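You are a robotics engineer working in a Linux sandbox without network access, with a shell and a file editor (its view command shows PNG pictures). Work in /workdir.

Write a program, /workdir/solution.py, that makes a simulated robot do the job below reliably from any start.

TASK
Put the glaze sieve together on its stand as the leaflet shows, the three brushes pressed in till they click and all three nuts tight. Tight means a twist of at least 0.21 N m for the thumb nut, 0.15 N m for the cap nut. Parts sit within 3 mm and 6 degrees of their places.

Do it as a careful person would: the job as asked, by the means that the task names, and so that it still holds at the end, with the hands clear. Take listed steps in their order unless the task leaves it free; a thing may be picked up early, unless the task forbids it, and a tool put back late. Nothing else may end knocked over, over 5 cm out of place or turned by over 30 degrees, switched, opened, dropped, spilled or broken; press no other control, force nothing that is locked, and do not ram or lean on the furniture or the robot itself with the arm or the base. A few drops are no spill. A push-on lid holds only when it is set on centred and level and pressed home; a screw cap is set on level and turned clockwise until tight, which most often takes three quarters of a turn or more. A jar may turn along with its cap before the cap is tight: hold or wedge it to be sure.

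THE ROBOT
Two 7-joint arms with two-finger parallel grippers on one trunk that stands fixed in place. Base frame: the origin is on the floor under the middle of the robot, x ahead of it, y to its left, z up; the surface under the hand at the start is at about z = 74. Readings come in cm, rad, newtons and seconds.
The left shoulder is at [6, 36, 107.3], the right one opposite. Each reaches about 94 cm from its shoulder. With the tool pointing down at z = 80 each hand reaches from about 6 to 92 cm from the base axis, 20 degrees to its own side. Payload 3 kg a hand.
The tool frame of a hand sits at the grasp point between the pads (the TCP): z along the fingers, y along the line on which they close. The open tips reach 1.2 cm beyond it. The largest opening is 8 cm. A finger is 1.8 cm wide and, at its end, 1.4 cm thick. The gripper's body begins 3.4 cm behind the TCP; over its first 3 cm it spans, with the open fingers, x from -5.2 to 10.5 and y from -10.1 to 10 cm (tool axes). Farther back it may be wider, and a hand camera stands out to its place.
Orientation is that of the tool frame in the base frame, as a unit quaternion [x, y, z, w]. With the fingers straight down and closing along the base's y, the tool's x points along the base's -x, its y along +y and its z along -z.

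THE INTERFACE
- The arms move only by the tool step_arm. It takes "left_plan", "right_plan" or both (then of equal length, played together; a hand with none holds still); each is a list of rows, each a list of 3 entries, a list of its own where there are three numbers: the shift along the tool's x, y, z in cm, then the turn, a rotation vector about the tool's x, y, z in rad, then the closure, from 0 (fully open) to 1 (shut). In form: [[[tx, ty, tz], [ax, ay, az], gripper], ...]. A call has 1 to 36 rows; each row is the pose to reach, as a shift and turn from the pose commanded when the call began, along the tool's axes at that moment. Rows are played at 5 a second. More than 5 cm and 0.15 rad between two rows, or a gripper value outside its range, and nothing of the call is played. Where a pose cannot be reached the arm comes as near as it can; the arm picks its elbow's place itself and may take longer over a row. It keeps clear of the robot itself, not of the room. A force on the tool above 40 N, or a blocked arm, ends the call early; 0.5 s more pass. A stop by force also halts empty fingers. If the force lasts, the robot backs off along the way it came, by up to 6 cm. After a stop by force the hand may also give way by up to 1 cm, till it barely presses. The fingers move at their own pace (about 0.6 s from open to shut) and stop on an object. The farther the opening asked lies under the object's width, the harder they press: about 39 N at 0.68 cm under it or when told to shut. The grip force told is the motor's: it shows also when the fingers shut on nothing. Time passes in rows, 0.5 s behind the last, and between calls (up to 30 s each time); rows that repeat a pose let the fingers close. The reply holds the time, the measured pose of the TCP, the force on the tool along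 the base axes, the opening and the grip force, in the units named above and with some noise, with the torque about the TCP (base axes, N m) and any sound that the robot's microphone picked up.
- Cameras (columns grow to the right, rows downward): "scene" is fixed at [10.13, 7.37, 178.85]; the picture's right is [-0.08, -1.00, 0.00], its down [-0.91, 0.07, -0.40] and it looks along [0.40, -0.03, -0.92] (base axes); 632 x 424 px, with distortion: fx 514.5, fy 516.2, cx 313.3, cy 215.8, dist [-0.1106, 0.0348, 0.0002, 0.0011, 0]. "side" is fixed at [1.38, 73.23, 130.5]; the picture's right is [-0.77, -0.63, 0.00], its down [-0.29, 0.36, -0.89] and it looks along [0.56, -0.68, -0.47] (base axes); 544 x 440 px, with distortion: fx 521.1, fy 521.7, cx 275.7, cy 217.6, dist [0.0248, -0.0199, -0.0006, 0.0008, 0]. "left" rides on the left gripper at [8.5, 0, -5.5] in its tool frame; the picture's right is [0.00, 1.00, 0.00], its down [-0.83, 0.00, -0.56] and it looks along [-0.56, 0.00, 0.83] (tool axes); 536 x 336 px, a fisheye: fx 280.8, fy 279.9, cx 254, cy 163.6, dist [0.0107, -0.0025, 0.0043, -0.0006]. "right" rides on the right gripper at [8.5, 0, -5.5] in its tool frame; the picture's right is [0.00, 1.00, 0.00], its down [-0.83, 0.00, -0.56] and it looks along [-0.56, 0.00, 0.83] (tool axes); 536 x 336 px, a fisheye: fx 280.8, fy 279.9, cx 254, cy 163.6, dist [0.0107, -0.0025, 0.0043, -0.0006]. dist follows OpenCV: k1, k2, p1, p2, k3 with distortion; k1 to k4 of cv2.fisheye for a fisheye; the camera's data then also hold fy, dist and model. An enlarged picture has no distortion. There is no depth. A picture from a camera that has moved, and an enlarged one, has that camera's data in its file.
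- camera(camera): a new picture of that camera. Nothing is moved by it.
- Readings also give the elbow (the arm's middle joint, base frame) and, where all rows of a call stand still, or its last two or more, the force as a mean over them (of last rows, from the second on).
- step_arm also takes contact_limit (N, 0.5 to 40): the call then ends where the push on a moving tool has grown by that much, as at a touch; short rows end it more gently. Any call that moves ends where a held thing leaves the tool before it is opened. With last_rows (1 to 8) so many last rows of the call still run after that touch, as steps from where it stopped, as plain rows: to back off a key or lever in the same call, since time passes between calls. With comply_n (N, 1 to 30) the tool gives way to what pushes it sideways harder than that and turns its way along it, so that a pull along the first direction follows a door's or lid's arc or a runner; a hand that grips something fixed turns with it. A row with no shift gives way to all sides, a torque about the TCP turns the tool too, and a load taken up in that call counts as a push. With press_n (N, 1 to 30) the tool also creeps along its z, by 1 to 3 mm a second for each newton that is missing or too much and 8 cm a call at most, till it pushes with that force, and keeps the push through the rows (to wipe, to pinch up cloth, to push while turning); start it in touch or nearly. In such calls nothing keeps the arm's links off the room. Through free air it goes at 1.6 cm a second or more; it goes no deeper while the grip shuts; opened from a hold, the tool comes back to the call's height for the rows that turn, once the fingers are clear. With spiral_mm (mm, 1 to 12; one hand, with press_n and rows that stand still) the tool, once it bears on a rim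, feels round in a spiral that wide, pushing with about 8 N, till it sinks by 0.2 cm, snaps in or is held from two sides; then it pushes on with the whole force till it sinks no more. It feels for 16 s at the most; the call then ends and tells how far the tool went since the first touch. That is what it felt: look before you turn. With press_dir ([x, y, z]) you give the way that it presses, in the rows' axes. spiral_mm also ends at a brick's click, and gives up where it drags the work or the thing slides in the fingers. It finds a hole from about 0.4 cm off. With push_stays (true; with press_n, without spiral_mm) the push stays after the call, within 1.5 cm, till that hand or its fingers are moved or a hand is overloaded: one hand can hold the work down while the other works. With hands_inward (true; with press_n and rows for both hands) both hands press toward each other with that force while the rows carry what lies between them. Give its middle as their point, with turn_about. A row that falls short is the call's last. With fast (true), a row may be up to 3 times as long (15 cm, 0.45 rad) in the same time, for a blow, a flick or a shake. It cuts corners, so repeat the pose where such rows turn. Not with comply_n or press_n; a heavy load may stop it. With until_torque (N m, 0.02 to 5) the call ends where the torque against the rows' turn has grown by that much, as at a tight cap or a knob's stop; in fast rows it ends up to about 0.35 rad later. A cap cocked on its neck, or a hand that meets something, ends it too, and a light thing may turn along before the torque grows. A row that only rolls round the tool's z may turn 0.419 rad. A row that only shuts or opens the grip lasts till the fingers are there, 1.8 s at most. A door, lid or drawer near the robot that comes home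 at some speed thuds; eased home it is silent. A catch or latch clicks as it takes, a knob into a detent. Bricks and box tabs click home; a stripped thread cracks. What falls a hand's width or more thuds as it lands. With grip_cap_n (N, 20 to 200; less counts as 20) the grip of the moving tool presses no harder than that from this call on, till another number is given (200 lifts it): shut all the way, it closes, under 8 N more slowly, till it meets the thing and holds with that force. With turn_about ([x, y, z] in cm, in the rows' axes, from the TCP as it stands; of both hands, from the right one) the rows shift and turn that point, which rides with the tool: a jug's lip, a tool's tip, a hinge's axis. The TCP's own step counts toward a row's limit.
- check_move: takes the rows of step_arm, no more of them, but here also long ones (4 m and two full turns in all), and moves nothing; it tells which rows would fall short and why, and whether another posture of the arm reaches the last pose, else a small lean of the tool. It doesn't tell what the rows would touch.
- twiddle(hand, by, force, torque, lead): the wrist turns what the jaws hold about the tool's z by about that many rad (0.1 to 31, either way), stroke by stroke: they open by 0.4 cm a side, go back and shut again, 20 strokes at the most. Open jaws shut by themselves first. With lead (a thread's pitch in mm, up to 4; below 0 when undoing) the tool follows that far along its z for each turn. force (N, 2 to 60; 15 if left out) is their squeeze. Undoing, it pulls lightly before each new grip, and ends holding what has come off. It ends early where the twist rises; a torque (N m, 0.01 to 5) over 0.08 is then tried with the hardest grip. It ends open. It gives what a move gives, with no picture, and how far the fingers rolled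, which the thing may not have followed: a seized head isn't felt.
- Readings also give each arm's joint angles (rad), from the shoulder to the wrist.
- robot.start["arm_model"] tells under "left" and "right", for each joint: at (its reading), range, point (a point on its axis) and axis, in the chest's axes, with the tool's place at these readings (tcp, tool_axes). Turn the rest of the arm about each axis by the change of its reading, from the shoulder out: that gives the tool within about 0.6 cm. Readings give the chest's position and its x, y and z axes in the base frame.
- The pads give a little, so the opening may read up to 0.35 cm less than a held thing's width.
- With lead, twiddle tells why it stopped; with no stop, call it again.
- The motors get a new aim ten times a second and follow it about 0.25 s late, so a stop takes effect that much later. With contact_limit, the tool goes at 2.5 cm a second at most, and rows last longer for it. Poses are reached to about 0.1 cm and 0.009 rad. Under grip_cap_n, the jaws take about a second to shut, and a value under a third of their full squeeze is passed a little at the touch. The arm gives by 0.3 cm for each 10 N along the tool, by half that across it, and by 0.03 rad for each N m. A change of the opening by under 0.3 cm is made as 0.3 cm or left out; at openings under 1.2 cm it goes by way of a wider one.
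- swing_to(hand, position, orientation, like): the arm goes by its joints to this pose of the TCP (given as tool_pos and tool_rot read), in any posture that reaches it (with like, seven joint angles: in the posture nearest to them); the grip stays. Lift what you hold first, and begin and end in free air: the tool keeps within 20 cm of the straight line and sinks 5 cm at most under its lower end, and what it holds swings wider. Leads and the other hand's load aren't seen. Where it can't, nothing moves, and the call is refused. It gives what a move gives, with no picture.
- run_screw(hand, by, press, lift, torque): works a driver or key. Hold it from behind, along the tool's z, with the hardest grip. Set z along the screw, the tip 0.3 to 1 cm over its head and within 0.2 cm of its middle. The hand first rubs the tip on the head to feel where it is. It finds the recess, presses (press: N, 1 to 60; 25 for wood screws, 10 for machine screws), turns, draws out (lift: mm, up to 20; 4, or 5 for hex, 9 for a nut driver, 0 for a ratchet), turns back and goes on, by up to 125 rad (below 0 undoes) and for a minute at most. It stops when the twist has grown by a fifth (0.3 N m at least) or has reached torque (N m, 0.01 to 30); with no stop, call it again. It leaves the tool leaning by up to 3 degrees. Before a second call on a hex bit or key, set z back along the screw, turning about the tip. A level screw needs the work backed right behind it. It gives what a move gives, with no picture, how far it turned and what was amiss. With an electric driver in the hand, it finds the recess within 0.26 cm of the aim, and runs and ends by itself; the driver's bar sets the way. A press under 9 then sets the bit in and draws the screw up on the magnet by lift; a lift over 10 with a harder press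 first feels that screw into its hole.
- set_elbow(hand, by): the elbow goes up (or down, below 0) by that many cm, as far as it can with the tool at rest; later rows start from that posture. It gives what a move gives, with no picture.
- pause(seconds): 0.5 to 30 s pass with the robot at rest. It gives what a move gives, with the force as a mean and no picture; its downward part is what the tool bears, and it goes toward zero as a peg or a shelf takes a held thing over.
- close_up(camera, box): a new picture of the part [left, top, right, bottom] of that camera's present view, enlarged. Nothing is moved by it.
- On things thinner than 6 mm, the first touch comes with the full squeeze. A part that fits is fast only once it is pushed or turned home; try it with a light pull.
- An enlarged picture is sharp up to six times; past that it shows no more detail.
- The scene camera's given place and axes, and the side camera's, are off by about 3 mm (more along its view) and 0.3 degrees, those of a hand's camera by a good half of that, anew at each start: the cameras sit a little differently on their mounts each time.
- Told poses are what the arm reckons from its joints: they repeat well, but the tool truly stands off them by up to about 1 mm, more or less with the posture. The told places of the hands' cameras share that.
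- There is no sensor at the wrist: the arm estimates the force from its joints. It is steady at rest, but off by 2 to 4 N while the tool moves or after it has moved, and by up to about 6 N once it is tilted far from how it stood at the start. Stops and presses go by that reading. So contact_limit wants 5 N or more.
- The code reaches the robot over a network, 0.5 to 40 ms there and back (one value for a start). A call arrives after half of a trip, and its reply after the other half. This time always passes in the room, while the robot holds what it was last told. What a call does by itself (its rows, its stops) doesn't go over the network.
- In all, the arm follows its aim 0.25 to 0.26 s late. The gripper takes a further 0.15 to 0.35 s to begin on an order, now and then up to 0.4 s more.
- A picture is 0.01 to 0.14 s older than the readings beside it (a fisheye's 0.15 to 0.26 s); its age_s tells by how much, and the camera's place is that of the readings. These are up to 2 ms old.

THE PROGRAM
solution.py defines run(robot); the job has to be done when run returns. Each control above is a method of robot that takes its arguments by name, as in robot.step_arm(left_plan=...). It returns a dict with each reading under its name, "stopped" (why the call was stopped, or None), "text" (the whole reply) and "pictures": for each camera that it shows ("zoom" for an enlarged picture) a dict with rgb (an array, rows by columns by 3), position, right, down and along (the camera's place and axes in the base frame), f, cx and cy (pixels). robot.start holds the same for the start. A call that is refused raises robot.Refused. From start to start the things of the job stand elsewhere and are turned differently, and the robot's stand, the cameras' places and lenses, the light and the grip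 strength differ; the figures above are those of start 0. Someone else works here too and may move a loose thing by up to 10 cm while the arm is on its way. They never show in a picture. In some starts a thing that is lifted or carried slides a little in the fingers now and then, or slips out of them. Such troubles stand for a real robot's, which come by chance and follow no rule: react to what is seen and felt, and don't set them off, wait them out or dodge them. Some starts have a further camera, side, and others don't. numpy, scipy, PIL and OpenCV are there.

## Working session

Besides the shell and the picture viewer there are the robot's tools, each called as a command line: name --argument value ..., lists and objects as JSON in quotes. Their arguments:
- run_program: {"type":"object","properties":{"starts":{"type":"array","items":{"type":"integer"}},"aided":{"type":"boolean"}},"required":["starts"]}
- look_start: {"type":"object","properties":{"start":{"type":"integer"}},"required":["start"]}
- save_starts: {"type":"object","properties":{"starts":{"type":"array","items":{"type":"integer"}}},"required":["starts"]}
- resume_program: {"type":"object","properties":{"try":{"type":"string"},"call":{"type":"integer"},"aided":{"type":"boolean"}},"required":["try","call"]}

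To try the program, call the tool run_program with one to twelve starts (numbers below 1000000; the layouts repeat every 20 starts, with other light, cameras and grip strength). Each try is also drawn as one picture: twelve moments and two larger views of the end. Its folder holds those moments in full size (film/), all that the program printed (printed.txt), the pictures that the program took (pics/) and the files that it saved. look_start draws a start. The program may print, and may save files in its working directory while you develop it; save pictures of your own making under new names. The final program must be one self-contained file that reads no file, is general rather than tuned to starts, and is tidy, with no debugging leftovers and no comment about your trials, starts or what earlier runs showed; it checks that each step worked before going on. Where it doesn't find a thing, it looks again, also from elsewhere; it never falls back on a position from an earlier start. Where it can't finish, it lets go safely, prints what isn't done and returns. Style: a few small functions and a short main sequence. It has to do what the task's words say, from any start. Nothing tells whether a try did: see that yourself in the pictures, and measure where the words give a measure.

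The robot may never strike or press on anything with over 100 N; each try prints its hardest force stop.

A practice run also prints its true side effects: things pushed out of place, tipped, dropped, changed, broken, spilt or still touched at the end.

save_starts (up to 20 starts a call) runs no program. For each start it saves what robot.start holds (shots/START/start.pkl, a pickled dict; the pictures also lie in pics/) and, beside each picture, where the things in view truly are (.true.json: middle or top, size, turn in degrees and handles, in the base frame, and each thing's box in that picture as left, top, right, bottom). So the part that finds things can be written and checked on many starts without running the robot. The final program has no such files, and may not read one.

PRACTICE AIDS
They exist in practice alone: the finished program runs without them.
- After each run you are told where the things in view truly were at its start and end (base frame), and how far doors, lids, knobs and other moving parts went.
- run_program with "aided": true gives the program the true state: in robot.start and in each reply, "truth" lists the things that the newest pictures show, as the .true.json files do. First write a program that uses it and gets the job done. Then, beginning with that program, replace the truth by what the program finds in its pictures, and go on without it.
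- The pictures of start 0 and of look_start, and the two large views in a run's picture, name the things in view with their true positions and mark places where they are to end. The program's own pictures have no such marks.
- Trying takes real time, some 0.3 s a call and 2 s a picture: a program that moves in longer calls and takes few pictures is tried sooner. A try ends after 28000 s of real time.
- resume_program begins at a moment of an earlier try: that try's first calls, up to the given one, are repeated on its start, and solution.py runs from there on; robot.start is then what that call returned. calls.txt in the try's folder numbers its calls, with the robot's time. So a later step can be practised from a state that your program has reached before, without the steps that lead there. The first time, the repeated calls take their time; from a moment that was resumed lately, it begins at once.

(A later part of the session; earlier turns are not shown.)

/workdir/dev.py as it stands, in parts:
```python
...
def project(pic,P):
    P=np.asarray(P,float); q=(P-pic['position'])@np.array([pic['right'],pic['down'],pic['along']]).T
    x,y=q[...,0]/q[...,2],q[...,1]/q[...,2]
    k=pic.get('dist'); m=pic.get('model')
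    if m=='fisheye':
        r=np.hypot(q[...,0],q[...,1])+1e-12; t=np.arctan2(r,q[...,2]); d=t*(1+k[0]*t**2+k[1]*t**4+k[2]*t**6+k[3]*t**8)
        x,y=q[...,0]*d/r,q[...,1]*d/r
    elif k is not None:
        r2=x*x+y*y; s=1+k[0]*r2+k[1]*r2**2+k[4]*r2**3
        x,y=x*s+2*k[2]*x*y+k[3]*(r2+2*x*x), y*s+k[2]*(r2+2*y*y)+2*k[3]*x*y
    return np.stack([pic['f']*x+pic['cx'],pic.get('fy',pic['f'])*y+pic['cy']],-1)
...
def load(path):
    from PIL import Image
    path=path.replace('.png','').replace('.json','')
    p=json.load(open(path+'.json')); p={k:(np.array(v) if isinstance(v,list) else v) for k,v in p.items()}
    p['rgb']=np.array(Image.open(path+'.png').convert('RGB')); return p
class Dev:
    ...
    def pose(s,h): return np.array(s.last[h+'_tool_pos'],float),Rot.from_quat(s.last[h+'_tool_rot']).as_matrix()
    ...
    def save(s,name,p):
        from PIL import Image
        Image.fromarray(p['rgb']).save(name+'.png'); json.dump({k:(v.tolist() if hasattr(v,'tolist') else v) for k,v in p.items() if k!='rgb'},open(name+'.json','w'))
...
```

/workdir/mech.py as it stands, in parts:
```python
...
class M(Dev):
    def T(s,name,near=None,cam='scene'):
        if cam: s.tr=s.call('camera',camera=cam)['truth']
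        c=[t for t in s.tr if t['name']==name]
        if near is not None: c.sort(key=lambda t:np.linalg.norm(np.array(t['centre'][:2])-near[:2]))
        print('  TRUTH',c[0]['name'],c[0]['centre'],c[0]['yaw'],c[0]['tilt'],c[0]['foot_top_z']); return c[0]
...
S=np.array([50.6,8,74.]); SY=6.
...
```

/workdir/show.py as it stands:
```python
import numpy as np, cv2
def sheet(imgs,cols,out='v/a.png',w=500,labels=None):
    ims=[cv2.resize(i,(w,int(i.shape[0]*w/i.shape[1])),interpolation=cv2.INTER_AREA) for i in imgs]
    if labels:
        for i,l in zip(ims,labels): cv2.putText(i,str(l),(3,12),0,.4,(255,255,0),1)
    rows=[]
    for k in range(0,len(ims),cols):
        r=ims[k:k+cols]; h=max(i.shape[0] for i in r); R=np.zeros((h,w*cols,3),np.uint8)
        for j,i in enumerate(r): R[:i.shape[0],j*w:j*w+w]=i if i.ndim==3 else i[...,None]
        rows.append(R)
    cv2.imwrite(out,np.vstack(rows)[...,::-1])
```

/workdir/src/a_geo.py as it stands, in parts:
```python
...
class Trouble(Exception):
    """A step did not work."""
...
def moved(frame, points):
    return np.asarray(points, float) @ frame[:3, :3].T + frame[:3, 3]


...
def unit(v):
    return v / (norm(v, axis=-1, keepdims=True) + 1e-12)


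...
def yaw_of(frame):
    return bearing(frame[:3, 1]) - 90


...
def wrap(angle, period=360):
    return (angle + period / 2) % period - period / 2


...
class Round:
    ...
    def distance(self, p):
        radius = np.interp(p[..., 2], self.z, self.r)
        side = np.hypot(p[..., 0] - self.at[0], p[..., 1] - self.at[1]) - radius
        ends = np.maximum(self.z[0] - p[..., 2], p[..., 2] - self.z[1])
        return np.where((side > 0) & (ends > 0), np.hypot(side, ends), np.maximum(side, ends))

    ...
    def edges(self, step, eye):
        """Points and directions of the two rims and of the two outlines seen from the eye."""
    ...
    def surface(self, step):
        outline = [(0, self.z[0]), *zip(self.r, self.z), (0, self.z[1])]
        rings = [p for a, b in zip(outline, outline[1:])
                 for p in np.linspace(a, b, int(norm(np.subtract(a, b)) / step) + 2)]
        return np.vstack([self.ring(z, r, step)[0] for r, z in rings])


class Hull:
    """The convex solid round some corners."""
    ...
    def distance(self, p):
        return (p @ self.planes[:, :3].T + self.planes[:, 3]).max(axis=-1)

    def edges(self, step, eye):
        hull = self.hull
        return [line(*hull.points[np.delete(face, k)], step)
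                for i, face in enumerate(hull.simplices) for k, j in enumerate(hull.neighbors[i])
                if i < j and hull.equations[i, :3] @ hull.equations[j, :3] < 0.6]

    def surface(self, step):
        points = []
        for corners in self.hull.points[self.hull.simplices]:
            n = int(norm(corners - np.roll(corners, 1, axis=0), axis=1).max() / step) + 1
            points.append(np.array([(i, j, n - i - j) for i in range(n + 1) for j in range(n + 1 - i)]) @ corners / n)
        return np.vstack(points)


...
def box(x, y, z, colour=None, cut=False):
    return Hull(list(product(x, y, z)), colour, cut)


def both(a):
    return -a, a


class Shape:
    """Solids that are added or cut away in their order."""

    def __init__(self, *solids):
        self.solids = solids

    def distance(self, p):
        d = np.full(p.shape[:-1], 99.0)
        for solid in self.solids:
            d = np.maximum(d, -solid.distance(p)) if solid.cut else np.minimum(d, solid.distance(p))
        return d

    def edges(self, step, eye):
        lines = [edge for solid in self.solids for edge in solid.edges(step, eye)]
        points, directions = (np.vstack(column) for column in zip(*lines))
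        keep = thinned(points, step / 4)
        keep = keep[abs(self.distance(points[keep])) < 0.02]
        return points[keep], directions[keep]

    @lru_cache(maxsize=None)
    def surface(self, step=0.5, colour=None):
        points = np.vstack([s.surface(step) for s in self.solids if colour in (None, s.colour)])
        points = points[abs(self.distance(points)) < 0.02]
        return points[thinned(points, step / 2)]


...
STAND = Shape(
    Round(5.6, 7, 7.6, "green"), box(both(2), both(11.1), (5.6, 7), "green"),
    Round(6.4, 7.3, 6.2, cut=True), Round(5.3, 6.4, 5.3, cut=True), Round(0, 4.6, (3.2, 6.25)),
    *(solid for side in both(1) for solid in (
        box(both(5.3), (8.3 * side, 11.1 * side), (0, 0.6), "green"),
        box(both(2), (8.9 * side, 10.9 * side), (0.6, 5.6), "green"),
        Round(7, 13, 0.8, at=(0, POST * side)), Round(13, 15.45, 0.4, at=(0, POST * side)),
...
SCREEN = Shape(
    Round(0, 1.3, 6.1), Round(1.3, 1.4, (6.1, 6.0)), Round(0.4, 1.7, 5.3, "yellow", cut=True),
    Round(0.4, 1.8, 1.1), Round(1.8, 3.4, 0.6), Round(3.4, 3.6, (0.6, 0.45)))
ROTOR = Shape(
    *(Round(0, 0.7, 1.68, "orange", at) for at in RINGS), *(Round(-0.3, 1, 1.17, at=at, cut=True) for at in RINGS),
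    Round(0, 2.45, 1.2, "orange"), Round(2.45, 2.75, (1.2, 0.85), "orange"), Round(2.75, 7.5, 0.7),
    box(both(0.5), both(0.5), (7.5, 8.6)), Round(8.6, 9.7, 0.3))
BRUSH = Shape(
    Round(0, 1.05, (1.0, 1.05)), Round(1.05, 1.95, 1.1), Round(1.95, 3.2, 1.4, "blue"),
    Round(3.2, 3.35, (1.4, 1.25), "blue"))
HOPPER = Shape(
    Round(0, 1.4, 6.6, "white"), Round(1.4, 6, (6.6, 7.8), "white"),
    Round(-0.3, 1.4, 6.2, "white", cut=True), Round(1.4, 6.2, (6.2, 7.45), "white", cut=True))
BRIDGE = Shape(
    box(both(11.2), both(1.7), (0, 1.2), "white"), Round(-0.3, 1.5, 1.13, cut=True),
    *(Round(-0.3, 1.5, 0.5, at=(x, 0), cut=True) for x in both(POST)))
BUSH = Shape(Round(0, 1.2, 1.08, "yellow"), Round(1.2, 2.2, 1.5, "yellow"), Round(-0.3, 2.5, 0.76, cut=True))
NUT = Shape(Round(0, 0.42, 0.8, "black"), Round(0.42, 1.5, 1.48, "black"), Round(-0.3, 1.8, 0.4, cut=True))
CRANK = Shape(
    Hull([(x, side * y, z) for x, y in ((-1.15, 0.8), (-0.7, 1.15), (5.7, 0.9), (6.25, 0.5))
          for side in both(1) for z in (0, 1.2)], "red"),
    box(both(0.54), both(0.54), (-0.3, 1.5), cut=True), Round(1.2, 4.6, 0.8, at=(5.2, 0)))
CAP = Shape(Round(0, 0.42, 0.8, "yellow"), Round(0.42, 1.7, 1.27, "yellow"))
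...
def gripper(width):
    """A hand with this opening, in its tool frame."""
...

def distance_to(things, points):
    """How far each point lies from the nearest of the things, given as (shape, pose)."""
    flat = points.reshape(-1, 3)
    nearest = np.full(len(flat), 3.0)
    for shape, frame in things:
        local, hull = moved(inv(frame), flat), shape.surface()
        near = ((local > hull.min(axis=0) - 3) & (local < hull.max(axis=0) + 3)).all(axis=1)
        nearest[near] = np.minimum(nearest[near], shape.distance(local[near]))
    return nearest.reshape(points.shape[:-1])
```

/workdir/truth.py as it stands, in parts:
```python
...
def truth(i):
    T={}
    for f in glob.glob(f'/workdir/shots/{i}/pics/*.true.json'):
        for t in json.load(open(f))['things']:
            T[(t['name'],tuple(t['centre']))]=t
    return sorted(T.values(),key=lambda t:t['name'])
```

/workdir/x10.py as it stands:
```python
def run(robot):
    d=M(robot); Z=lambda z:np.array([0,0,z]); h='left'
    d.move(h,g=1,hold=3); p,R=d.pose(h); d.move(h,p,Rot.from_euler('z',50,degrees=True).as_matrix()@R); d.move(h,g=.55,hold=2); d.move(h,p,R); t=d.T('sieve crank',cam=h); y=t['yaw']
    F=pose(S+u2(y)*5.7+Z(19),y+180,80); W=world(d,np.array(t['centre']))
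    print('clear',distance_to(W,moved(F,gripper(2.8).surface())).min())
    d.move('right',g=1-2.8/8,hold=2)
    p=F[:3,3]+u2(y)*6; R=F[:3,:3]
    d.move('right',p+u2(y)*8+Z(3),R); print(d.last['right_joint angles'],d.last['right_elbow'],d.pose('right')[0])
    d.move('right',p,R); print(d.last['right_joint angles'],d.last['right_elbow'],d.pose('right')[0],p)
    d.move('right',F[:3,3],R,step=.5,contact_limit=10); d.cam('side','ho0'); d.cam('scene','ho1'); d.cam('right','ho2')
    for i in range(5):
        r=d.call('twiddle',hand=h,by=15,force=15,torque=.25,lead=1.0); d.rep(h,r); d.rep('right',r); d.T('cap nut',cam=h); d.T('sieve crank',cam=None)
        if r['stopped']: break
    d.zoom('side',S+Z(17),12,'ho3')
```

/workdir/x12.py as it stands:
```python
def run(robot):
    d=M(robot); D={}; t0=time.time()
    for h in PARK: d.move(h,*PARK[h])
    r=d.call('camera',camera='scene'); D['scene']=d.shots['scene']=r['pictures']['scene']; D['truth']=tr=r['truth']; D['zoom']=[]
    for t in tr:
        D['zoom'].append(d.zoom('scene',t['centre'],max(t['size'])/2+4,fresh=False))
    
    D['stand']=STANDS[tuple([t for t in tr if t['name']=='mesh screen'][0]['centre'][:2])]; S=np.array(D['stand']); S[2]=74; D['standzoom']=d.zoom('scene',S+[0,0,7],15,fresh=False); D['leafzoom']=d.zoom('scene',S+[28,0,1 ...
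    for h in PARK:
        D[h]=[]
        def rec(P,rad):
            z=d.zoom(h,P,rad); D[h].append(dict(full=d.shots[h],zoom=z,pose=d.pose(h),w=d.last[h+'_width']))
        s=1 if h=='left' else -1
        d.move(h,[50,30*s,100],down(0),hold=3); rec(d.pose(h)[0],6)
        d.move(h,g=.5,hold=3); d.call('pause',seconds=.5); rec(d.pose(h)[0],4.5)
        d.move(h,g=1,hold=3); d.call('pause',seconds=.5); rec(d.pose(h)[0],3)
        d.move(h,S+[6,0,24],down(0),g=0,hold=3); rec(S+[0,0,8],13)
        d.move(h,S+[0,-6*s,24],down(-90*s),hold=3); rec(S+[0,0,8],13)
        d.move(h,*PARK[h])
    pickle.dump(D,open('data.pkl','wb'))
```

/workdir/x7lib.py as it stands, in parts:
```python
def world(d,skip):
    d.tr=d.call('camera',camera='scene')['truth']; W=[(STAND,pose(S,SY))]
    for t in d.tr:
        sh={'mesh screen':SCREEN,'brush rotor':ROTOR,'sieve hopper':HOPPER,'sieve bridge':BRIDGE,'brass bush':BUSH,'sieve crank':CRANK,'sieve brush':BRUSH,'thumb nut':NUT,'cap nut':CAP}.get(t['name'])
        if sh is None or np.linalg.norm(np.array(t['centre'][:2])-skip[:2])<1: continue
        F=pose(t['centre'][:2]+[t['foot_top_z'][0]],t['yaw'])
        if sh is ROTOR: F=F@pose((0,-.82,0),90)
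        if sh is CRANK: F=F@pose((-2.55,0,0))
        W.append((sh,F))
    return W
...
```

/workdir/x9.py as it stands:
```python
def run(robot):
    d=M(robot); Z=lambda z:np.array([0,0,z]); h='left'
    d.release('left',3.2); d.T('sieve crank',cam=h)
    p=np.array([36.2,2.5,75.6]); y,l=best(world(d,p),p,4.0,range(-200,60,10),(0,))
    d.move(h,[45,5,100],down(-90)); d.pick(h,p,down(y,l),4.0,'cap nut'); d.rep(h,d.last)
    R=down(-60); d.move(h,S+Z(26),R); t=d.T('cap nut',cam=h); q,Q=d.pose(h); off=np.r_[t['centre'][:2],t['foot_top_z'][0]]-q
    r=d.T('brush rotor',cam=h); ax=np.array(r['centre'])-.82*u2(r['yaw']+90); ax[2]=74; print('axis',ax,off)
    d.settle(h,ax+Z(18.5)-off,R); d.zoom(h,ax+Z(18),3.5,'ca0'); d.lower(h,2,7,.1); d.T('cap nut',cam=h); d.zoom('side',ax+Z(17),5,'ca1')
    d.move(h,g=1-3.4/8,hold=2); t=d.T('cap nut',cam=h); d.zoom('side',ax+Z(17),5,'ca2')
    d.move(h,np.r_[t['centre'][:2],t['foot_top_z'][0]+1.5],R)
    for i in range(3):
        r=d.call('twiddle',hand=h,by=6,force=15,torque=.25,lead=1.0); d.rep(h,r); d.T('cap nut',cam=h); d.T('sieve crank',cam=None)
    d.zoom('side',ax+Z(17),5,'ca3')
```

```bash
cd /workdir && cat > src/b_vision.py <<'E'


# ---------------------------------------------------------------- seeing

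CELL = 0.2
HUES = {"red": (358, 10, 0.2), "orange": (20, 10, 0.25), "yellow": (44, 14, 0.2), "green": (183, 25, 0.06),
        "blue": (220, 15, 0.2)}
DAYLIGHT = np.float32([0.9, 1, 1.1])


class Picture:
    """A camera picture that can be read at points of the room."""

    def __init__(self, data, shift=(0, 0, 0)):
        self.data, self.eye = data, np.add(data["position"], shift)
        self.axes = np.array([data["right"], data["down"], data["along"]])
        self.rgb = np.float32(data["rgb"])
        self.size = np.array(self.rgb.shape[1::-1])

    def project(self, points):
        data, seen = self.data, (points - self.eye) @ self.axes.T
        flat = seen[..., :2] / np.maximum(seen[..., 2:], 0.05)
        if "dist" in data:
            r, k = norm(flat, axis=-1, keepdims=True) + 1e-9, data["dist"]
            t = np.arctan(r) if data.get("model") == "fisheye" else np.minimum(r, 1.5)
            flat = flat / r * t * (1 + k[0] * t ** 2 + k[1] * t ** 4)
        return flat * (data["f"], data.get("fy", data["f"])) + (data["cx"], data["cy"])

    def grain(self, point):
        """The size of a pixel at that point."""
        return max((point - self.eye) @ self.axes[2], 1) / self.data["f"]

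    def colours(self, grid, blur):
        smooth = cv2.GaussianBlur(self.rgb, (0, 0), blur)
        return cv2.remap(smooth, np.float32(self.project(grid)), None, cv2.INTER_LINEAR, borderMode=cv2.BORDER_REPLICATE)

    def frames(self, points):
        return (abs(self.project(points) - self.size / 2) < self.size / 2 - 3).all(axis=-1)

    def unhidden(self, points, things, depth=20):
        steps = np.r_[0.1, np.arange(0.25, depth, max(0.3, depth / 70))]
        rays = points[:, None] + steps[:, None] * unit(self.eye - points)[:, None]
        return distance_to(things, rays, 0.1).min(axis=1, initial=1) > -0.02


def likeness(rgb, colour):
    """How much each pixel is of that colour, from 0 to 1."""
    hue, saturation, value = cv2.split(cv2.cvtColor(rgb / DAYLIGHT, cv2.COLOR_RGB2HSV))
    if colour in HUES:
        middle, width, least = HUES[colour]
        return np.exp(-(wrap(hue - middle) / width) ** 4) * np.clip(saturation / least - 1, 0, 1)
    bright = value / (np.median(value) + 1)
    return np.clip((0.9 - bright if colour == "black" else bright - 1.05) * 5, 0, 1) * (saturation * bright < 0.25 * bright ** 2 + 0.05)


def edge_field(rgb):
    """Edges as complex numbers: twice the angle of their normal, with a length of up to 1."""
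    light = np.log(rgb + 25)
    slope = (cv2.Sobel(light, -1, 1, 0) + 1j * cv2.Sobel(light, -1, 0, 1)) / 8
    return (slope ** 2).sum(axis=2) / ((abs(slope) ** 2).sum(axis=2) + 0.08 ** 2)


def match_map(picture, shape, turns, centre, half):
    """For the places round a centre: how well the shape matches there, and in which of its turns."""
    level = centre[2] + moved(turns[0], shape.middle)[2]
    depth = picture.eye[2] - level

    def flattened(points):
        on_level = picture.eye + (points - picture.eye) * depth / (picture.eye[2] - points[:, 2:])
        return (on_level - centre)[:, :2] / CELL

    def cues(frame):
        def shown(points):
            return picture.unhidden(moved(frame, points), [(shape, frame)], 2 * shape.radius)
        points, directions = shape.edges(0.25 * shape.radius ** 0.6, moved(inv(frame), picture.eye))
        keep = shown(points)
        at, ahead = (flattened(moved(frame, p[keep])) for p in (points, points + directions / 100))
        yield "edge", at, -(unit(ahead - at) @ (1, -1j)) ** 2 / len(at)
        if shape.colour:
            points = shape.surface(0.6 * shape.radius ** 0.5, shape.colour)
            at = flattened(moved(frame, points[shown(points)]))
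            yield "colour", at, np.full(len(at), 1 / max(len(at), 1))

    templates = [list(cues(pose(centre) @ turn)) for turn in turns]
    margin = int(max(abs(at).max(initial=0) for template in templates for _, at, _ in template)) + 2
    span = np.arange(-half - margin, half + margin + 1) * CELL
    grid = np.dstack([*np.meshgrid(span + centre[0], span + centre[1]), np.full((len(span),) * 2, level)])
    rgb = picture.colours(grid, np.clip(0.6 * CELL / picture.grain(centre), 0.4, 8))
    maps = {"edge": edge_field(rgb), "colour": likeness(rgb, shape.colour)}

    def response(cue, at, weights):
        column, row = np.rint(at).astype(int).T + margin
        windows = np.lib.stride_tricks.sliding_window_view(maps[cue], (2 * half + 1,) * 2)
        found = np.tensordot(weights.astype(maps[cue].dtype), windows[row, column], 1).real
        return found if cue == "edge" else np.interp(found, (0, 0.6), (0.7 if shape.colour == "white" else 0.1, 1))

    scores = np.array([np.prod([response(*cue) for cue in template], axis=0) for template in templates])
    return scores.max(axis=0), scores.argmax(axis=0)


def scan(picture, shape, turns, centre, reach):
    """The likeliest poses of a shape that stands within reach of a centre, the best first."""
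    tiles = int(np.ceil(reach / (norm(picture.eye - centre) * min(0.2, 0.5 / shape.middle[2]))))
    half, found = int(reach / tiles / CELL) + 1, []
    for x, y in product(np.arange(1 - tiles, tiles, 2) * reach / tiles, repeat=2):
        tile = centre + np.array((x, y, 0))
        if tiles == 1 or picture.frames(tile + half * CELL * np.array(list(product((-1, 0, 1), (-1, 0, 1), [0])))).any():
            score, turn = match_map(picture, shape, turns, tile, half)
            for row, column in np.argwhere((score > 0.08) & (score == cv2.dilate(score, np.ones((15, 15))))):
                place = tile + CELL * np.array((column - half, row - half, 0))
                found.append((score[row, column], pose(place) @ turns[turn[row, column]]))
    return sorted(found, key=lambda hit: -hit[0])


def edge_marks(picture, shape, frame, others, reach):
    """The shape's visible edge points, the direction across each, and the picture's edges along that."""
    grain = max(picture.grain(moved(frame, shape.middle)), 0.012)
    points, along = shape.edges(0.1 * shape.radius ** 0.5, moved(inv(frame), picture.eye))
    points, along = moved(frame, points), along @ frame[:3, :3].T
    across = np.cross(along, unit(points - picture.eye))
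    keep = picture.frames(points) & (norm(across, axis=1) > 0.3)
    keep[keep] = picture.unhidden(points[keep], [(shape, frame), *others])
    if keep.sum() < 12:
        raise Trouble("it is out of sight")
    points, along, across = points[keep], along[keep], unit(across[keep])
    offsets = np.arange(-reach - 4 * grain, reach + 4 * grain, grain / 2)
    grid = points[:, None] + offsets[:, None] * across[:, None]
    light = np.log(25 + sum(picture.colours(grid + k * grain * along[:, None], 0.8) for k in (-2, 0, 2)) / 3)
    slope = norm(np.gradient(light, axis=1), axis=2)
    peaks = slope * (slope == cv2.dilate(slope, np.ones((1, 7))))
    best = np.argsort(-peaks, axis=1)[:, :6]
    strength = np.take_along_axis(peaks, best, axis=1) ** 2
    return points, across, offsets[best], strength / (strength + 0.015 ** 2), max(1.3 * grain, 0.03)


def fit(picture, shape, frame, spread, others=(), pivot=None):
    """Lays the shape's edges on the picture's. Gives the pose and the share of the edges that were found.

    The spread tells how far off the pose may be: along and about the pivot's x, y and z.
    """
    pivot = pose(frame[:3, 3]) if pivot is None else pivot
    sigma = np.r_[spread[:3], np.radians(spread[3:])]
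    reach = 2 * (sigma[:3].max() + sigma[3:].max() * shape.radius) + 0.1

    def changed(change):
        step = pose(change[:3] * sigma[:3])
        step[:3, :3] = Rotation.from_rotvec(change[3:] * sigma[3:]).as_matrix()
        return pivot @ step @ inv(pivot) @ frame

    change, trials = np.zeros(6), np.r_[np.zeros((1, 6)), np.random.default_rng(0).normal(size=(40, 6))]
    for scale in (1, 0.2):
        points, across, offsets, strength, blur = edge_marks(picture, shape, changed(change), others, reach * scale + 0.05)
        lever = np.c_[across @ pivot[:3, :3], np.cross(points - pivot[:3, 3], across) @ pivot[:3, :3]] * sigma
        offsets = offsets + (lever @ change)[:, None]
        guesses, trust = change + trials * scale, 40 / blur ** 2 / len(points)
        for width in np.r_[np.geomspace(max(reach * scale / 5, blur), blur, 7), blur, blur]:
            miss = offsets - (guesses @ lever.T)[..., None]
            match = strength * np.exp(-0.5 * (miss / width) ** 2)
            miss, match = np.take_along_axis(miss, match.argmax(axis=2)[..., None], 2), match.max(axis=2)
            weighted = trust * match[:, None] * lever.T
            guesses = guesses + np.linalg.solve(weighted @ lever + np.eye(6), weighted @ miss - guesses[..., None])[..., 0]
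        winner = np.argmax(match.mean(axis=1) - (guesses ** 2).sum(axis=1) / 120)
        change = guesses[winner]
    return changed(change), match[winner].mean()
E
python3 - <<'E'
s=open('/workdir/src/a_geo.py').read()
s=s.replace('''    def __init__(self, *solids):
        self.solids = solids
''','''    def __init__(self, *solids):
        self.solids = solids
        self.colour = next((solid.colour for solid in solids if solid.colour), None)
        self.low, self.high = self.surface().min(axis=0), self.surface().max(axis=0)
        self.middle = (self.low + self.high) / 2
        self.radius = norm(self.surface() - self.middle, axis=1).max()
''')
s=s[:s.index('def distance_to')]+'''def distance_to(things, points, most=2.0):
    """How far each point lies from the nearest of the things, given as (shape, pose)."""
    flat = points.reshape(-1, 3)
    nearest = np.full(len(flat), most)
    for shape, frame in things:
        local = moved(inv(frame), flat)
        near = (abs(local - shape.middle) < shape.high - shape.middle + most).all(axis=1)
        if near.any():
            nearest[near] = np.minimum(nearest[near], shape.distance(local[near]))
    return nearest.reshape(points.shape[:-1])
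'''
open('/workdir/src/a_geo.py','w').write(s)
E
cat > lib.py <<'E'
import pickle,glob,time,sys
from show import sheet
from dev import load
for f in ('a_geo','b_vision'): exec(open(f'/workdir/src/{f}.py').read())
np.set_printoptions(precision=2,suppress=True,linewidth=160)
K=[0,1,3,4,5,6,8,9,13,15,18]
def data(k): return pickle.load(open(f'/workdir/data/{k}.pkl','rb'))
SH={'mesh screen':SCREEN,'brush rotor':ROTOR,'sieve hopper':HOPPER,'sieve bridge':BRIDGE,'brass bush':BUSH,'sieve crank':CRANK,'sieve brush':BRUSH,'thumb nut':NUT,'cap nut':CAP}
def tpose(t):
    F=pose(t['centre'][:2]+[t['foot_top_z'][0]],t['yaw'])
    if t['name']=='brush rotor': F=F@pose((0,-.82,0),90)
    if t['name']=='sieve crank': F=F@pose((-2.55,0,0))
    return F
def H(pr):
    F=np.eye(4); F[:3,3],F[:3,:3]=pr; return F
def draw(pic,things,others=(),s=2,crop=False):
    im=cv2.resize(np.uint8(pic.rgb),None,fx=s,fy=s,interpolation=cv2.INTER_CUBIC); U=[]
    for sh,F in things:
        p,_=sh.edges(.1*sh.radius**.5,moved(inv(F),pic.eye)); p=moved(F,p); p=p[pic.frames(p)]; p=p[pic.unhidden(p,list(things)+list(others))]
        for u in (pic.project(p)+.5)*s-.5: cv2.circle(im,tuple(np.rint(u*8).astype(int)),9,(0,255,0),-1,cv2.LINE_AA,3); U.append(u)
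    if crop and U:
        U=np.array(U); c=(U.min(0)+U.max(0))/2; r=np.ptp(U,axis=0).max()*.6; im=cv2.getRectSubPix(im,(int(2*r),int(2*r)),tuple(c))
    return im
E
cat > t1.py <<'E'
from lib import *
ims=[]
for k in K:
    D=data(k); sc=Picture(D['scene']); t=time.time()
    hits=scan(sc,STAND,[pose(yaw=y) for y in range(-32,33,4)],np.array([58,0,74.]),28); t1=time.time()-t
    F,s=fit(Picture(D['standzoom']),STAND,hits[0][1],(.4,.4,0.2,0,0,2)); T=np.array(D['stand'])
    o='%d %.1fs %.2f %.2f %s | %.2f %s'%(k,t1,hits[0][0],max([h[0] for h in hits if norm(h[1][:3,3]-hits[0][1][:3,3])>3]+[0]),np.r_[hits[0][1][:2,3],yaw_of(hits[0][1])]-T,s,np.r_[F[:2,3],yaw_of(F)]-T)
    F[2,3]=74
    for h in ('left','right'):
        e=D[h][3]; p=Picture(e['zoom']); G,s=fit(p,STAND,F,(.6,.6,.1,0,0,1),[(gripper(8),H(e['pose']))]); o+=' | %.2f %s'%(s,np.r_[G[:2,3],yaw_of(G)]-T)
    print(o,round(time.time()-t,1))
    if k in (0,): ims+=[draw(p,[(STAND,G)]),draw(Picture(D['standzoom']),[(STAND,F)],crop=True)]
sheet(ims,2,w=750)
E
python3 t1.py
```

```text
0 5.2s 0.33 0.00 [0. 0. 2.] | 0.68 [ 0.08 -0.09  0.19] | 0.66 [0.13 0.08 0.14] | 0.66 [ 0.09 -0.12  0.42] 5.7
1 4.9s 0.33 0.10 [0.2 0.2 1. ] | 0.64 [ 0.08  0.17 -0.22] | 0.66 [-0.2  -0.05  0.02] | 0.65 [ 0.06 -0.04  0.02] 5.4
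3 5.0s 0.42 0.09 [ 0.   0.7 -2. ] | 0.64 [-0.03  0.57 -0.34] | 0.66 [ 0.11 -0.01  0.02] | 0.70 [ 0.11 -0.01 -0.24] 5.4
4 5.0s 0.41 0.09 [0.  0.2 0. ] | 0.68 [-0.27  0.11 -0.07] | 0.66 [-0.05 -0.06 -0.35] | 0.67 [ 0.02  0.01 -0.24] 5.5
5 5.0s 0.29 0.00 [-0.3  0.3  2. ] | 0.64 [-0.09  0.42  0.38] | 0.64 [-0.28  0.2   0.22] | 0.67 [0.29 0.06 0.07] 5.5
6 5.1s 0.33 0.00 [-0.3 -0.1 -1. ] | 0.68 [-0.25 -0.03  0.07] | 0.69 [-0.13 -0.21 -0.22] | 0.70 [-0.15 -0.05 -0.39] 5.5
8 5.0s 0.33 0.00 [-0.1  0.8  1. ] | 0.61 [-0.18  0.74  0.24] | 0.67 [ 0.02 -0.09  0.39] | 0.65 [ 0.24 -0.01  0.17] 5.4
9 4.9s 0.40 0.00 [ 1.3 -0.1  1. ] | 0.65 [ 1.06  0.09 -0.88] | 0.66 [-0.25 -0.18 -0.52] | 0.63 [-0.04 -0.1  -0.45] 5.4
13 4.8s 0.38 0.14 [-0.3 -0.1  2. ] | 0.65 [-0.37 -0.15 -0.04] | 0.67 [-0.39  0.04 -0.04] | 0.54 [-0.22  0.05 -0.17] 5.3
15 4.6s 0.27 0.08 [1.  0.3 0. ] | 0.63 [0.8  0.13 0.29] | 0.64 [-0.02  0.    0.17] | 0.66 [ 0.09 -0.17  0.21] 5.1
18 4.9s 0.39 0.08 [ 0.   0.3 -1. ] | 0.69 [-0.2   0.23 -0.39] | 0.68 [-0.12 -0.06  0.03] | 0.68 [-0.04 -0.09 -0.15] 5.3
```

View /workdir/v/a.png

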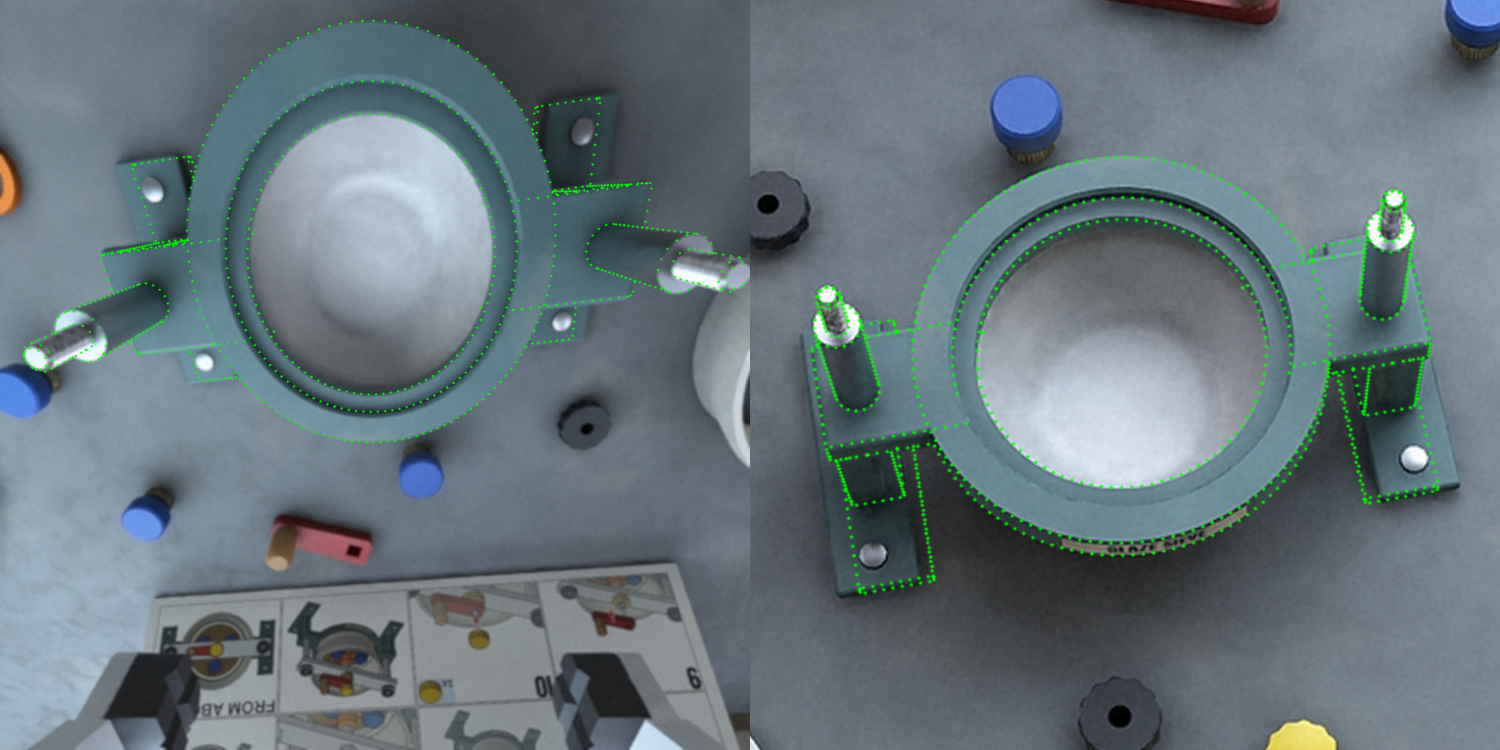

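```bash
cd /workdir && sed -i 's/box(both(5.3), (8.3 \* side, 11.1 \* side), (0, 0.6), "green")/box(both(5.5), (8.6 * side, 12 * side), (0, 0.6), "green")/; s/(8.9 \* side, 10.9 \* side)/(8.9 * side, 11.1 * side)/' src/a_geo.py && cat > t2.py <<'E'
from lib import *
def pads(w,x=.9,z0=-.8,z1=1.0,t=.95,o=1.45):
    return Shape(*(box(both(x),(s*(w/2+a),s*(w/2+b)),(z0,z1)) for s in both(1) for a,b in ((0,t),(t,o))))
ims=[]
D=data(3)
for j,w in ((0,8),(1,4),(2,0)):
    e=D['left'][j]; p=Picture(e['zoom']); F=H(e['pose']); G,s=fit(p,pads(w),F,(.15,.15,.15,0,0,0),pivot=F); print(e['w'],s,(inv(F)@G)[:3,3])
    ims.append(draw(p,[(pads(w),G)],s=3)[(800,550,350)[j]:(1300,1100,1150)[j]])
sheet(ims,1,w=1200)
E
python3 t2.py
```

```text
8.01 0.4650057848703174 [-0.14  0.05  0.27]
4.0 0.42141711176389635 [-0.14  0.05 -0.04]
0.0 0.290110756730148 [-0.08  0.17 -0.07]
```

View /workdir/v/a.png

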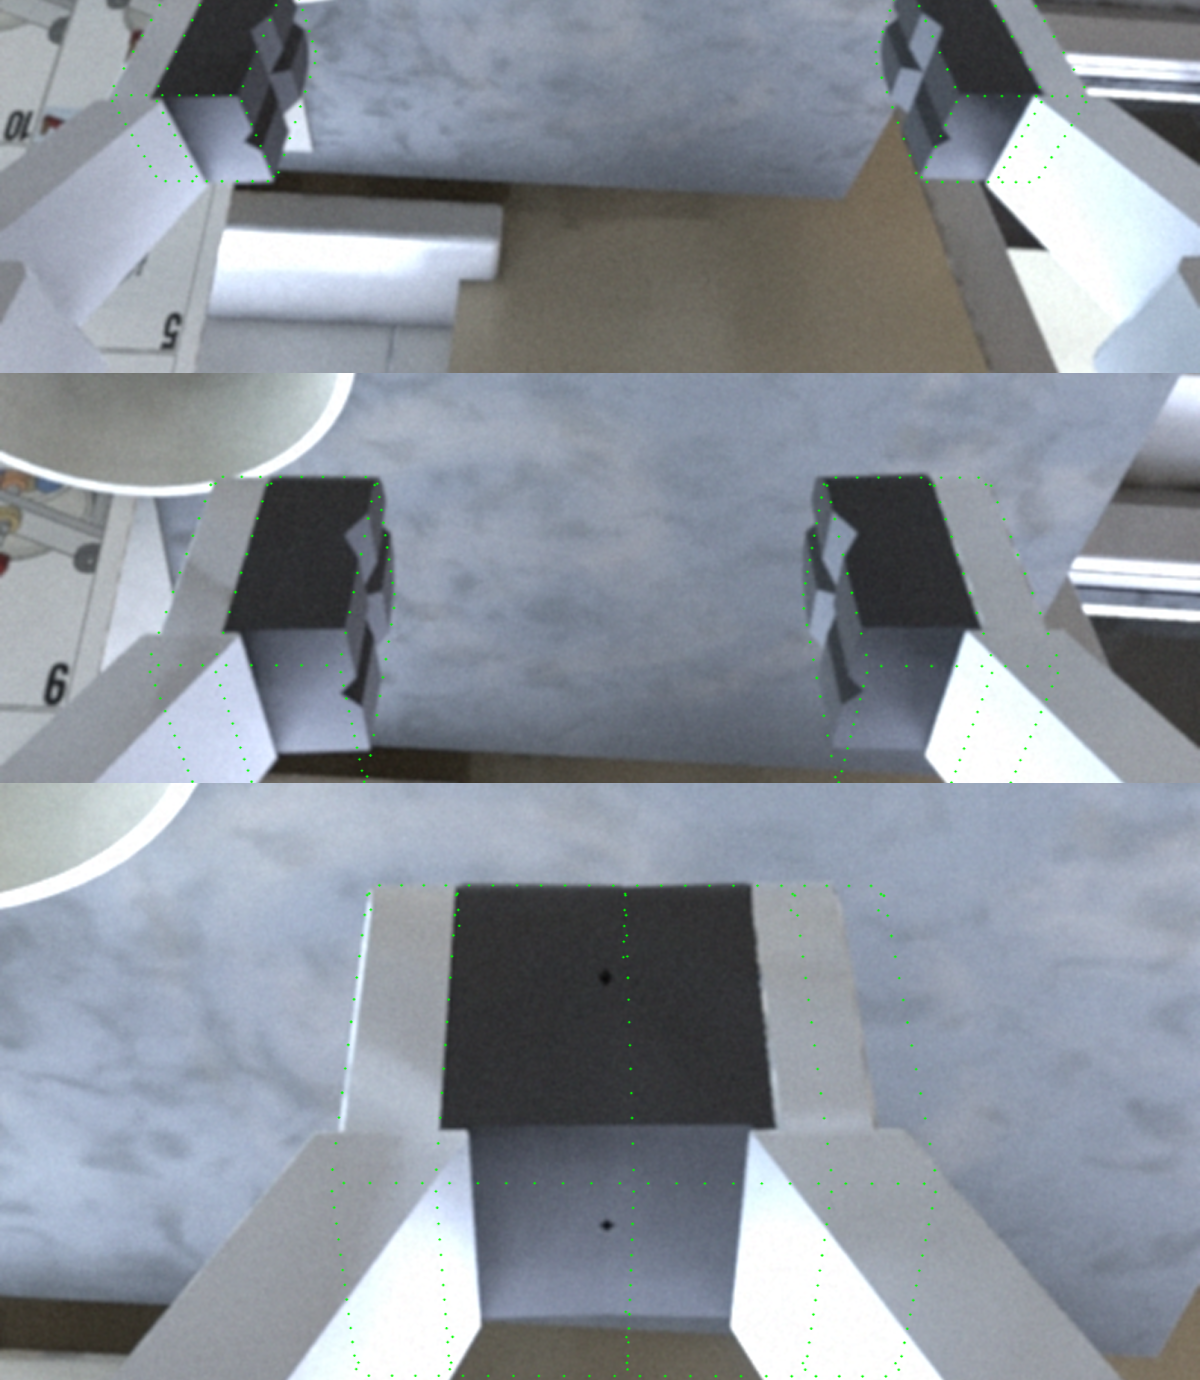

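```bash
cd /workdir && cat > t2.py <<'E'
from lib import *
from scipy.optimize import least_squares
cams=[]
for k in K:
    D=data(k)
    for h in ('left','right'):
        cams.append([(Picture(e['zoom']),H(e['pose']),w) for e,w in zip(D[h][:3],(8,D[h][1]['w'],0))])
def edges(d,w):
    xf,xb,z0,z1,t,i,w0=d; E=[]; shut=w==0; w=w+w0*shut
    for s in (-1,1):
        y=lambda a:s*(w/2+a)
        E+=[((xf,y(.2),z1),(xf,y(.7),z1)),((xf,y(.2),z0),(xf,y(.6),z0)),((xb,y(.2),z0),(xb,y(.6),z0)),((xf,y(t),z0+.2),(xf,y(t),z1-.2))]
        if not shut: E+=[((-.4,y(i),z0),(-.8,y(i),z0))]
    return np.array(E)
def measure(p,F,E,reach):
    out=[]
    for a,b in E:
        P=moved(F,np.linspace(a,b,8)); n=unit(np.cross(P[-1]-P[0],P[3]-p.eye)); o=np.arange(-reach,reach,.004)
        g=np.log(25+p.colours(P[:,None]+o[:,None]*n,1.2)).mean(0); s=norm(np.gradient(g,axis=0),axis=1); s=np.convolve(s,np.hanning(13),'same')
        out.append(unit(P.mean(0)+n*o[s.argmax()]-p.eye))
    return np.array(out)
x=np.r_[.9,-.9,-.5,1.05,.87,-.1,0,np.zeros(len(cams)*5)]
def frame(F,c): return F@pose(c[:3])@np.block([[Rotation.from_rotvec(c[3]*np.array([-.84,0,.54])*.02).as_matrix(),np.zeros((3,1))],[np.zeros(3),1]])
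for reach in (.3,.15,.08):
    M=[[measure(p,frame(F,c),edges(x[:7],w+c[4]*(j==1)),reach) for j,(p,F,w) in enumerate(cam)] for cam,c in zip(cams,x[7:].reshape(-1,5))]
    def res(x):
        r=[]
        for cam,c,m in zip(cams,x[7:].reshape(-1,5),M):
            for j,((p,F,w),rays) in enumerate(zip(cam,m)):
                E=moved(frame(F,c),edges(x[:7],w+c[4]*(j==1)))-p.eye; r+=list((unit(np.cross(E[:,1]-E[:,0],rays))*E.mean(1)).sum(1))
        return np.r_[r,x[7:]*.01/.15]
    s=least_squares(res,x,loss='cauchy',f_scale=reach/5,max_nfev=30); x=s.x; print(x[:7].round(3).tolist(),np.median(abs(s.fun)),(abs(s.fun)>.03).mean())
print(x[7:].reshape(-1,5).T); print(s.fun[:28*22].reshape(22,28).std(0)*10)
np.save('data/cal.npy',x[7:].reshape(-1,5))
i=0; R=[]
for k in K:
    D=data(k); T=D['stand']
    for h in ('left','right'):
        c=x[7:].reshape(-1,5)[i]; i+=1; r=[]
        for e in D[h][3:]:
            F=H(e['pose']); p=Picture(e['zoom'],-F[:3,:3]@c[:3]); G,s=fit(p,STAND,pose(T[:2]+[74],T[2]),(.3,.3,.001,0,0,1),[(gripper(8),F)]); r+=list((F[:3,:3].T@(G[:3,3]-(T[:2]+[74])))[:2])
        R.append(r)
print(np.mean(R,0),np.std(R,0))
E
python3 t2.py
```

```text
[8.407, 8.376, -5.495, -5.469, -3.912, -3.93, 7.854] 0.0022642380510262683 0.030303030303030304
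[8.543, 8.543, -5.585, -5.584, -4.0, -4.001, 8.0] 0.001735128623721674 0.030303030303030304
[8.542, 8.541, -5.584, -5.584, -4.0, -4.0, 8.0] 0.0012238709430831699 0.030303030303030304
[[ 0.01 -0.    0.02 -0.   -0.02 -0.02 -0.    0.03 -0.01 -0.01  0.02 -0.03  0.   -0.03  0.03 -0.01 -0.   -0.    0.01  0.01  0.03 -0.02]
 [-0.1  -0.12 -0.11 -0.11 -0.12 -0.09 -0.1  -0.06 -0.11 -0.08 -0.12 -0.08 -0.12 -0.1  -0.11 -0.08 -0.13 -0.08 -0.11 -0.07 -0.12 -0.1 ]
 [ 0.01  0.01  0.02 -0.02 -0.02 -0.01  0.01  0.05  0.   -0.01  0.   -0.03  0.02 -0.02  0.   -0.01 -0.02  0.   -0.01  0.   -0.    0.01]
 [ 0.02  0.03  0.03  0.    0.04  0.01  0.01 -0.01  0.02 -0.02 -0.   -0.01 -0.02  0.09 -0.03  0.    0.    0.   -0.02  0.03 -0.06  0.04]
 [ 4.01  4.01  3.99  4.    4.    4.    4.01  4.    4.    3.99  4.01  4.01  3.98  4.    4.01  4.    4.    4.    4.    4.    4.    4.  ]]
[0.03 0.03 0.02 0.05 0.03 0.02 0.02 0.03 0.05 0.03 0.02 0.02 0.02 0.05 0.03 0.02 0.02 0.02 0.05 0.03 0.01 0.01 0.01 0.04 0.02 0.01 0.01 0.03]
[0.03 0.03 0.03 0.03] [0.17 0.11 0.17 0.1 ]
```

```bash
cd /workdir && sed -i 's/rays))\*E.mean(1)).sum(1))/rays))*10*unit(E.mean(1))).sum(1))/' t2.py && python3 t2.py
```

```text
[1.35, -0.374, -0.798, 0.605, 0.684, -0.221, 0.204] 0.007389017920594511 0.11019283746556474
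[1.176, -0.583, -0.692, 0.75, 0.789, -0.213, 0.031] 0.006993842933347467 0.15564738292011018
[0.945, -0.85, -0.569, 0.905, 0.913, -0.059, -0.175] 0.004860379764086662 0.06473829201101929
[[-0.17 -0.07  0.1  -0.1  -0.13 -0.18 -0.1  -0.01  0.2  -0.25  0.03  0.12 -0.08 -0.23  0.12 -0.01  0.23  0.22 -0.01 -0.15  0.07  0.09]
 [ 0.03 -0.02 -0.1  -0.11  0.04 -0.03 -0.14  0.06  0.08 -0.01 -0.21 -0.02 -0.13 -0.05 -0.17  0.05 -0.1  -0.06 -0.01 -0.13 -0.12 -0.14]
 [ 0.25  0.18 -0.09  0.    0.01  0.1   0.31  0.39 -0.14  0.28  0.15 -0.1  -0.2   0.16 -0.03 -0.2   0.   -0.44 -0.24  0.02 -0.04 -0.17]
 [ 0.15 -0.03 -0.04 -0.04 -0.21 -0.02  0.2  -0.05  0.06  0.14  0.05 -0.04 -0.01  0.09  0.05 -0.14  0.09 -0.04  0.04  0.03  0.01  0.07]
 [ 0.04  0.03  0.03  0.02  0.02  0.02  0.04  0.05  0.04  0.02  0.06  0.04 -0.    0.03  0.04  0.01  0.01  0.01  0.02  0.02  0.03  0.02]]
[0.12 0.08 0.16 0.07 0.28 0.06 0.06 0.29 0.06 0.37 0.04 0.04 0.23 0.04 0.42 0.05 0.05 0.34 0.05 0.46 0.04 0.04 0.18 0.03 0.1  0.04 0.08 0.04]
[ 0.05  0.01  0.06 -0.02] [0.05 0.08 0.06 0.05]
```

```bash
cd /workdir && sed -i 's/^x=np.r_.*/x=np.r_[.945,-.85,-.57,.905,.913,-.05,-.175,np.load("data\/cal.npy").ravel()]/; s/for reach in (.3,.15,.08)/for reach in (.08,.06,.05,.05)/' t2.py && python3 t2.py
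```

```text
[0.916, -0.881, -0.554, 0.92, 0.927, -0.012, -0.198] 0.004228113060255853 0.0371900826446281
[0.896, -0.901, -0.551, 0.928, 0.937, -0.003, -0.215] 0.0036068101225850135 0.026170798898071626
[0.887, -0.909, -0.551, 0.928, 0.94, 0.0, -0.219] 0.0032771542124126656 0.01790633608815427
[0.885, -0.913, -0.549, 0.93, 0.941, 0.0, -0.221] 0.0031846542428482167 0.015151515151515152
[[-0.16 -0.07  0.13 -0.09 -0.13 -0.17 -0.07 -0.    0.22 -0.24  0.08  0.15 -0.07 -0.21  0.15  0.01  0.25  0.24  0.   -0.13  0.09  0.12]
 [ 0.03 -0.03 -0.1  -0.11  0.04 -0.03 -0.14  0.06  0.08 -0.   -0.21 -0.02 -0.13 -0.05 -0.17  0.05 -0.1  -0.06 -0.01 -0.13 -0.12 -0.14]
 [ 0.26  0.2  -0.08  0.02  0.03  0.12  0.3   0.41 -0.14  0.29  0.14 -0.1  -0.18  0.17 -0.03 -0.2   0.01 -0.43 -0.23  0.03 -0.04 -0.17]
 [ 0.19 -0.05 -0.   -0.04 -0.18 -0.02  0.18 -0.06  0.06  0.12  0.04 -0.04  0.01  0.1   0.07 -0.21  0.07 -0.03  0.04  0.01  0.03  0.07]
 [ 0.01  0.02 -0.    0.01  0.01  0.    0.01  0.03  0.01  0.01  0.01  0.01 -0.01  0.    0.    0.01 -0.    0.   -0.01 -0.   -0.01  0.01]]
[0.11 0.08 0.12 0.05 0.06 0.07 0.06 0.11 0.05 0.07 0.04 0.05 0.12 0.03 0.03 0.03 0.05 0.15 0.02 0.17 0.05 0.04 0.04 0.03 0.09 0.04 0.09 0.04]
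[ 0.03  0.01  0.04 -0.02] [0.05 0.08 0.06 0.05]
```

```bash
cd /workdir && python3 - <<'E'
s=open('src/b_vision.py').read()
s=s.replace('''    def __init__(self, data, shift=(0, 0, 0)):
        self.data, self.eye = data, np.add(data["position"], shift)
        self.axes = np.array([data["right"], data["down"], data["along"]])
''','''    def __init__(self, data, correction=pose()):
        self.data, self.eye = data, moved(correction, data["position"])
        self.axes = np.array([data["right"], data["down"], data["along"]]) @ correction[:3, :3].T
''')
open('src/b_vision.py','w').write(s)
s=open('src/a_geo.py').read()
s=s.replace('''

@lru_cache(maxsize=None)
def gripper''','''

def sheet(across, up, **options):
    """A rectangle on the leaflet's sloping face."""
    return Hull(moved(pose(tilt=-LEAN), list(product(up, across, (-0.01, 0.01)))), **options)


LEAFLET = Shape(
    sheet(both(21), (0, 29.7)), sheet(both(10.25), (0.7, 26.3)), sheet((0, 20.5), (0.7, 26.3)),
    sheet(both(20.5), (9.2, 17.8)))


def pads(width):
    return Shape(*(box(both(0.9), (side * width / 2, side * (width / 2 + 0.94)), (-0.49, 0.99)) for side in both(1)))


@lru_cache(maxsize=None)
def gripper''').replace('sheet(','panel(').replace('-LEAN','-62')
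open('src/a_geo.py','w').write(s)
E
cat > t3.py <<'E'
from lib import *
R=[];S=[]
for k in K:
    D=data(k); T=D['stand']
    for h in ('left','right'):
        r=[]
        for e in D[h][:2]:
            F=H(e['pose']); p=Picture(e['zoom']); G,s=fit(p,pads(e['w']),F,(.2,.2,.2,.15,.15,.15),pivot=pose(p.eye)); C=inv(G)@F; S.append(s)
            for e in D[h][3:]:
                F=H(e['pose']); p=Picture(e['zoom'],F@C@inv(F)); G,s=fit(p,STAND,pose(T[:2]+[74],T[2]),(.3,.3,.001,0,0,1),[(gripper(8),F)]); r+=list((F[:3,:3].T@(G[:3,3]-(T[:2]+[74])))[:2])
            G,s=fit(p,STAND,pose(T[:2]+[74],T[2]),(.3,.3,.3,0,0,1),[(gripper(8),F)]); r.append(G[2,3]-74)
        R.append(r)
print(np.mean(R,0),np.std(R,0),np.reshape(S,(-1,2)).T,sep='\n')
for k in (0,3,15):
    D=data(k); t=[t for t in __import__('truth').truth(k) if t['name']=='leaflet'][0]; F=pose(t['centre'][:2]+[74],t['yaw']+90)@pose((-9.65,0,0))
    sc=Picture(D['scene']); t0=time.time(); hits=scan(sc,LEAFLET,[pose(yaw=y) for y in range(-30,31,2)],np.array(D['stand'][:2]+[74.])+(22,0,0),18)
    G,s=fit(Picture(D['leafzoom']),LEAFLET,hits[0][1],(.5,.5,0,0,2,1)); print(time.time()-t0,[round(h[0],2) for h in hits[:4]],(inv(F)@G)[:3,3],yaw_of(inv(F)@G),np.degrees(G[0,2]),s)
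sheet([draw(Picture(D['leafzoom']),[(LEAFLET,G)],crop=True)],1,w=700)
E
python3 t3.py
```

```text
[ 0.05  0.    0.05 -0.03  0.02  0.02  0.    0.03 -0.04  0.  ]
[0.05 0.06 0.06 0.05 0.06 0.05 0.06 0.07 0.05 0.05]
[[0.65 0.65 0.67 0.65 0.66 0.67 0.67 0.64 0.65 0.68 0.61 0.66 0.66 0.63 0.63 0.66 0.63 0.67 0.64 0.65 0.65 0.65]
 [0.66 0.68 0.73 0.66 0.64 0.69 0.67 0.66 0.65 0.67 0.61 0.69 0.68 0.67 0.65 0.65 0.64 0.69 0.66 0.65 0.63 0.68]]
2.195561647415161 [np.float32(0.46), np.float32(0.31), np.float32(0.29), np.float32(0.29)] [0.51 0.   0.  ] 0.3227305558602609 5.425638339521847 0.6845579439755359
2.1393258571624756 [np.float32(0.4), np.float32(0.34), np.float32(0.29), np.float32(0.28)] [0.54 0.68 0.  ] -0.17836533802054078 5.6523241916739515 0.6626233696854875
2.197985887527466 [np.float32(0.37), np.float32(0.35), np.float32(0.28), np.float32(0.28)] [1.33 0.07 0.  ] -0.04121038802227872 4.383880472408261 0.6702560876940667
```

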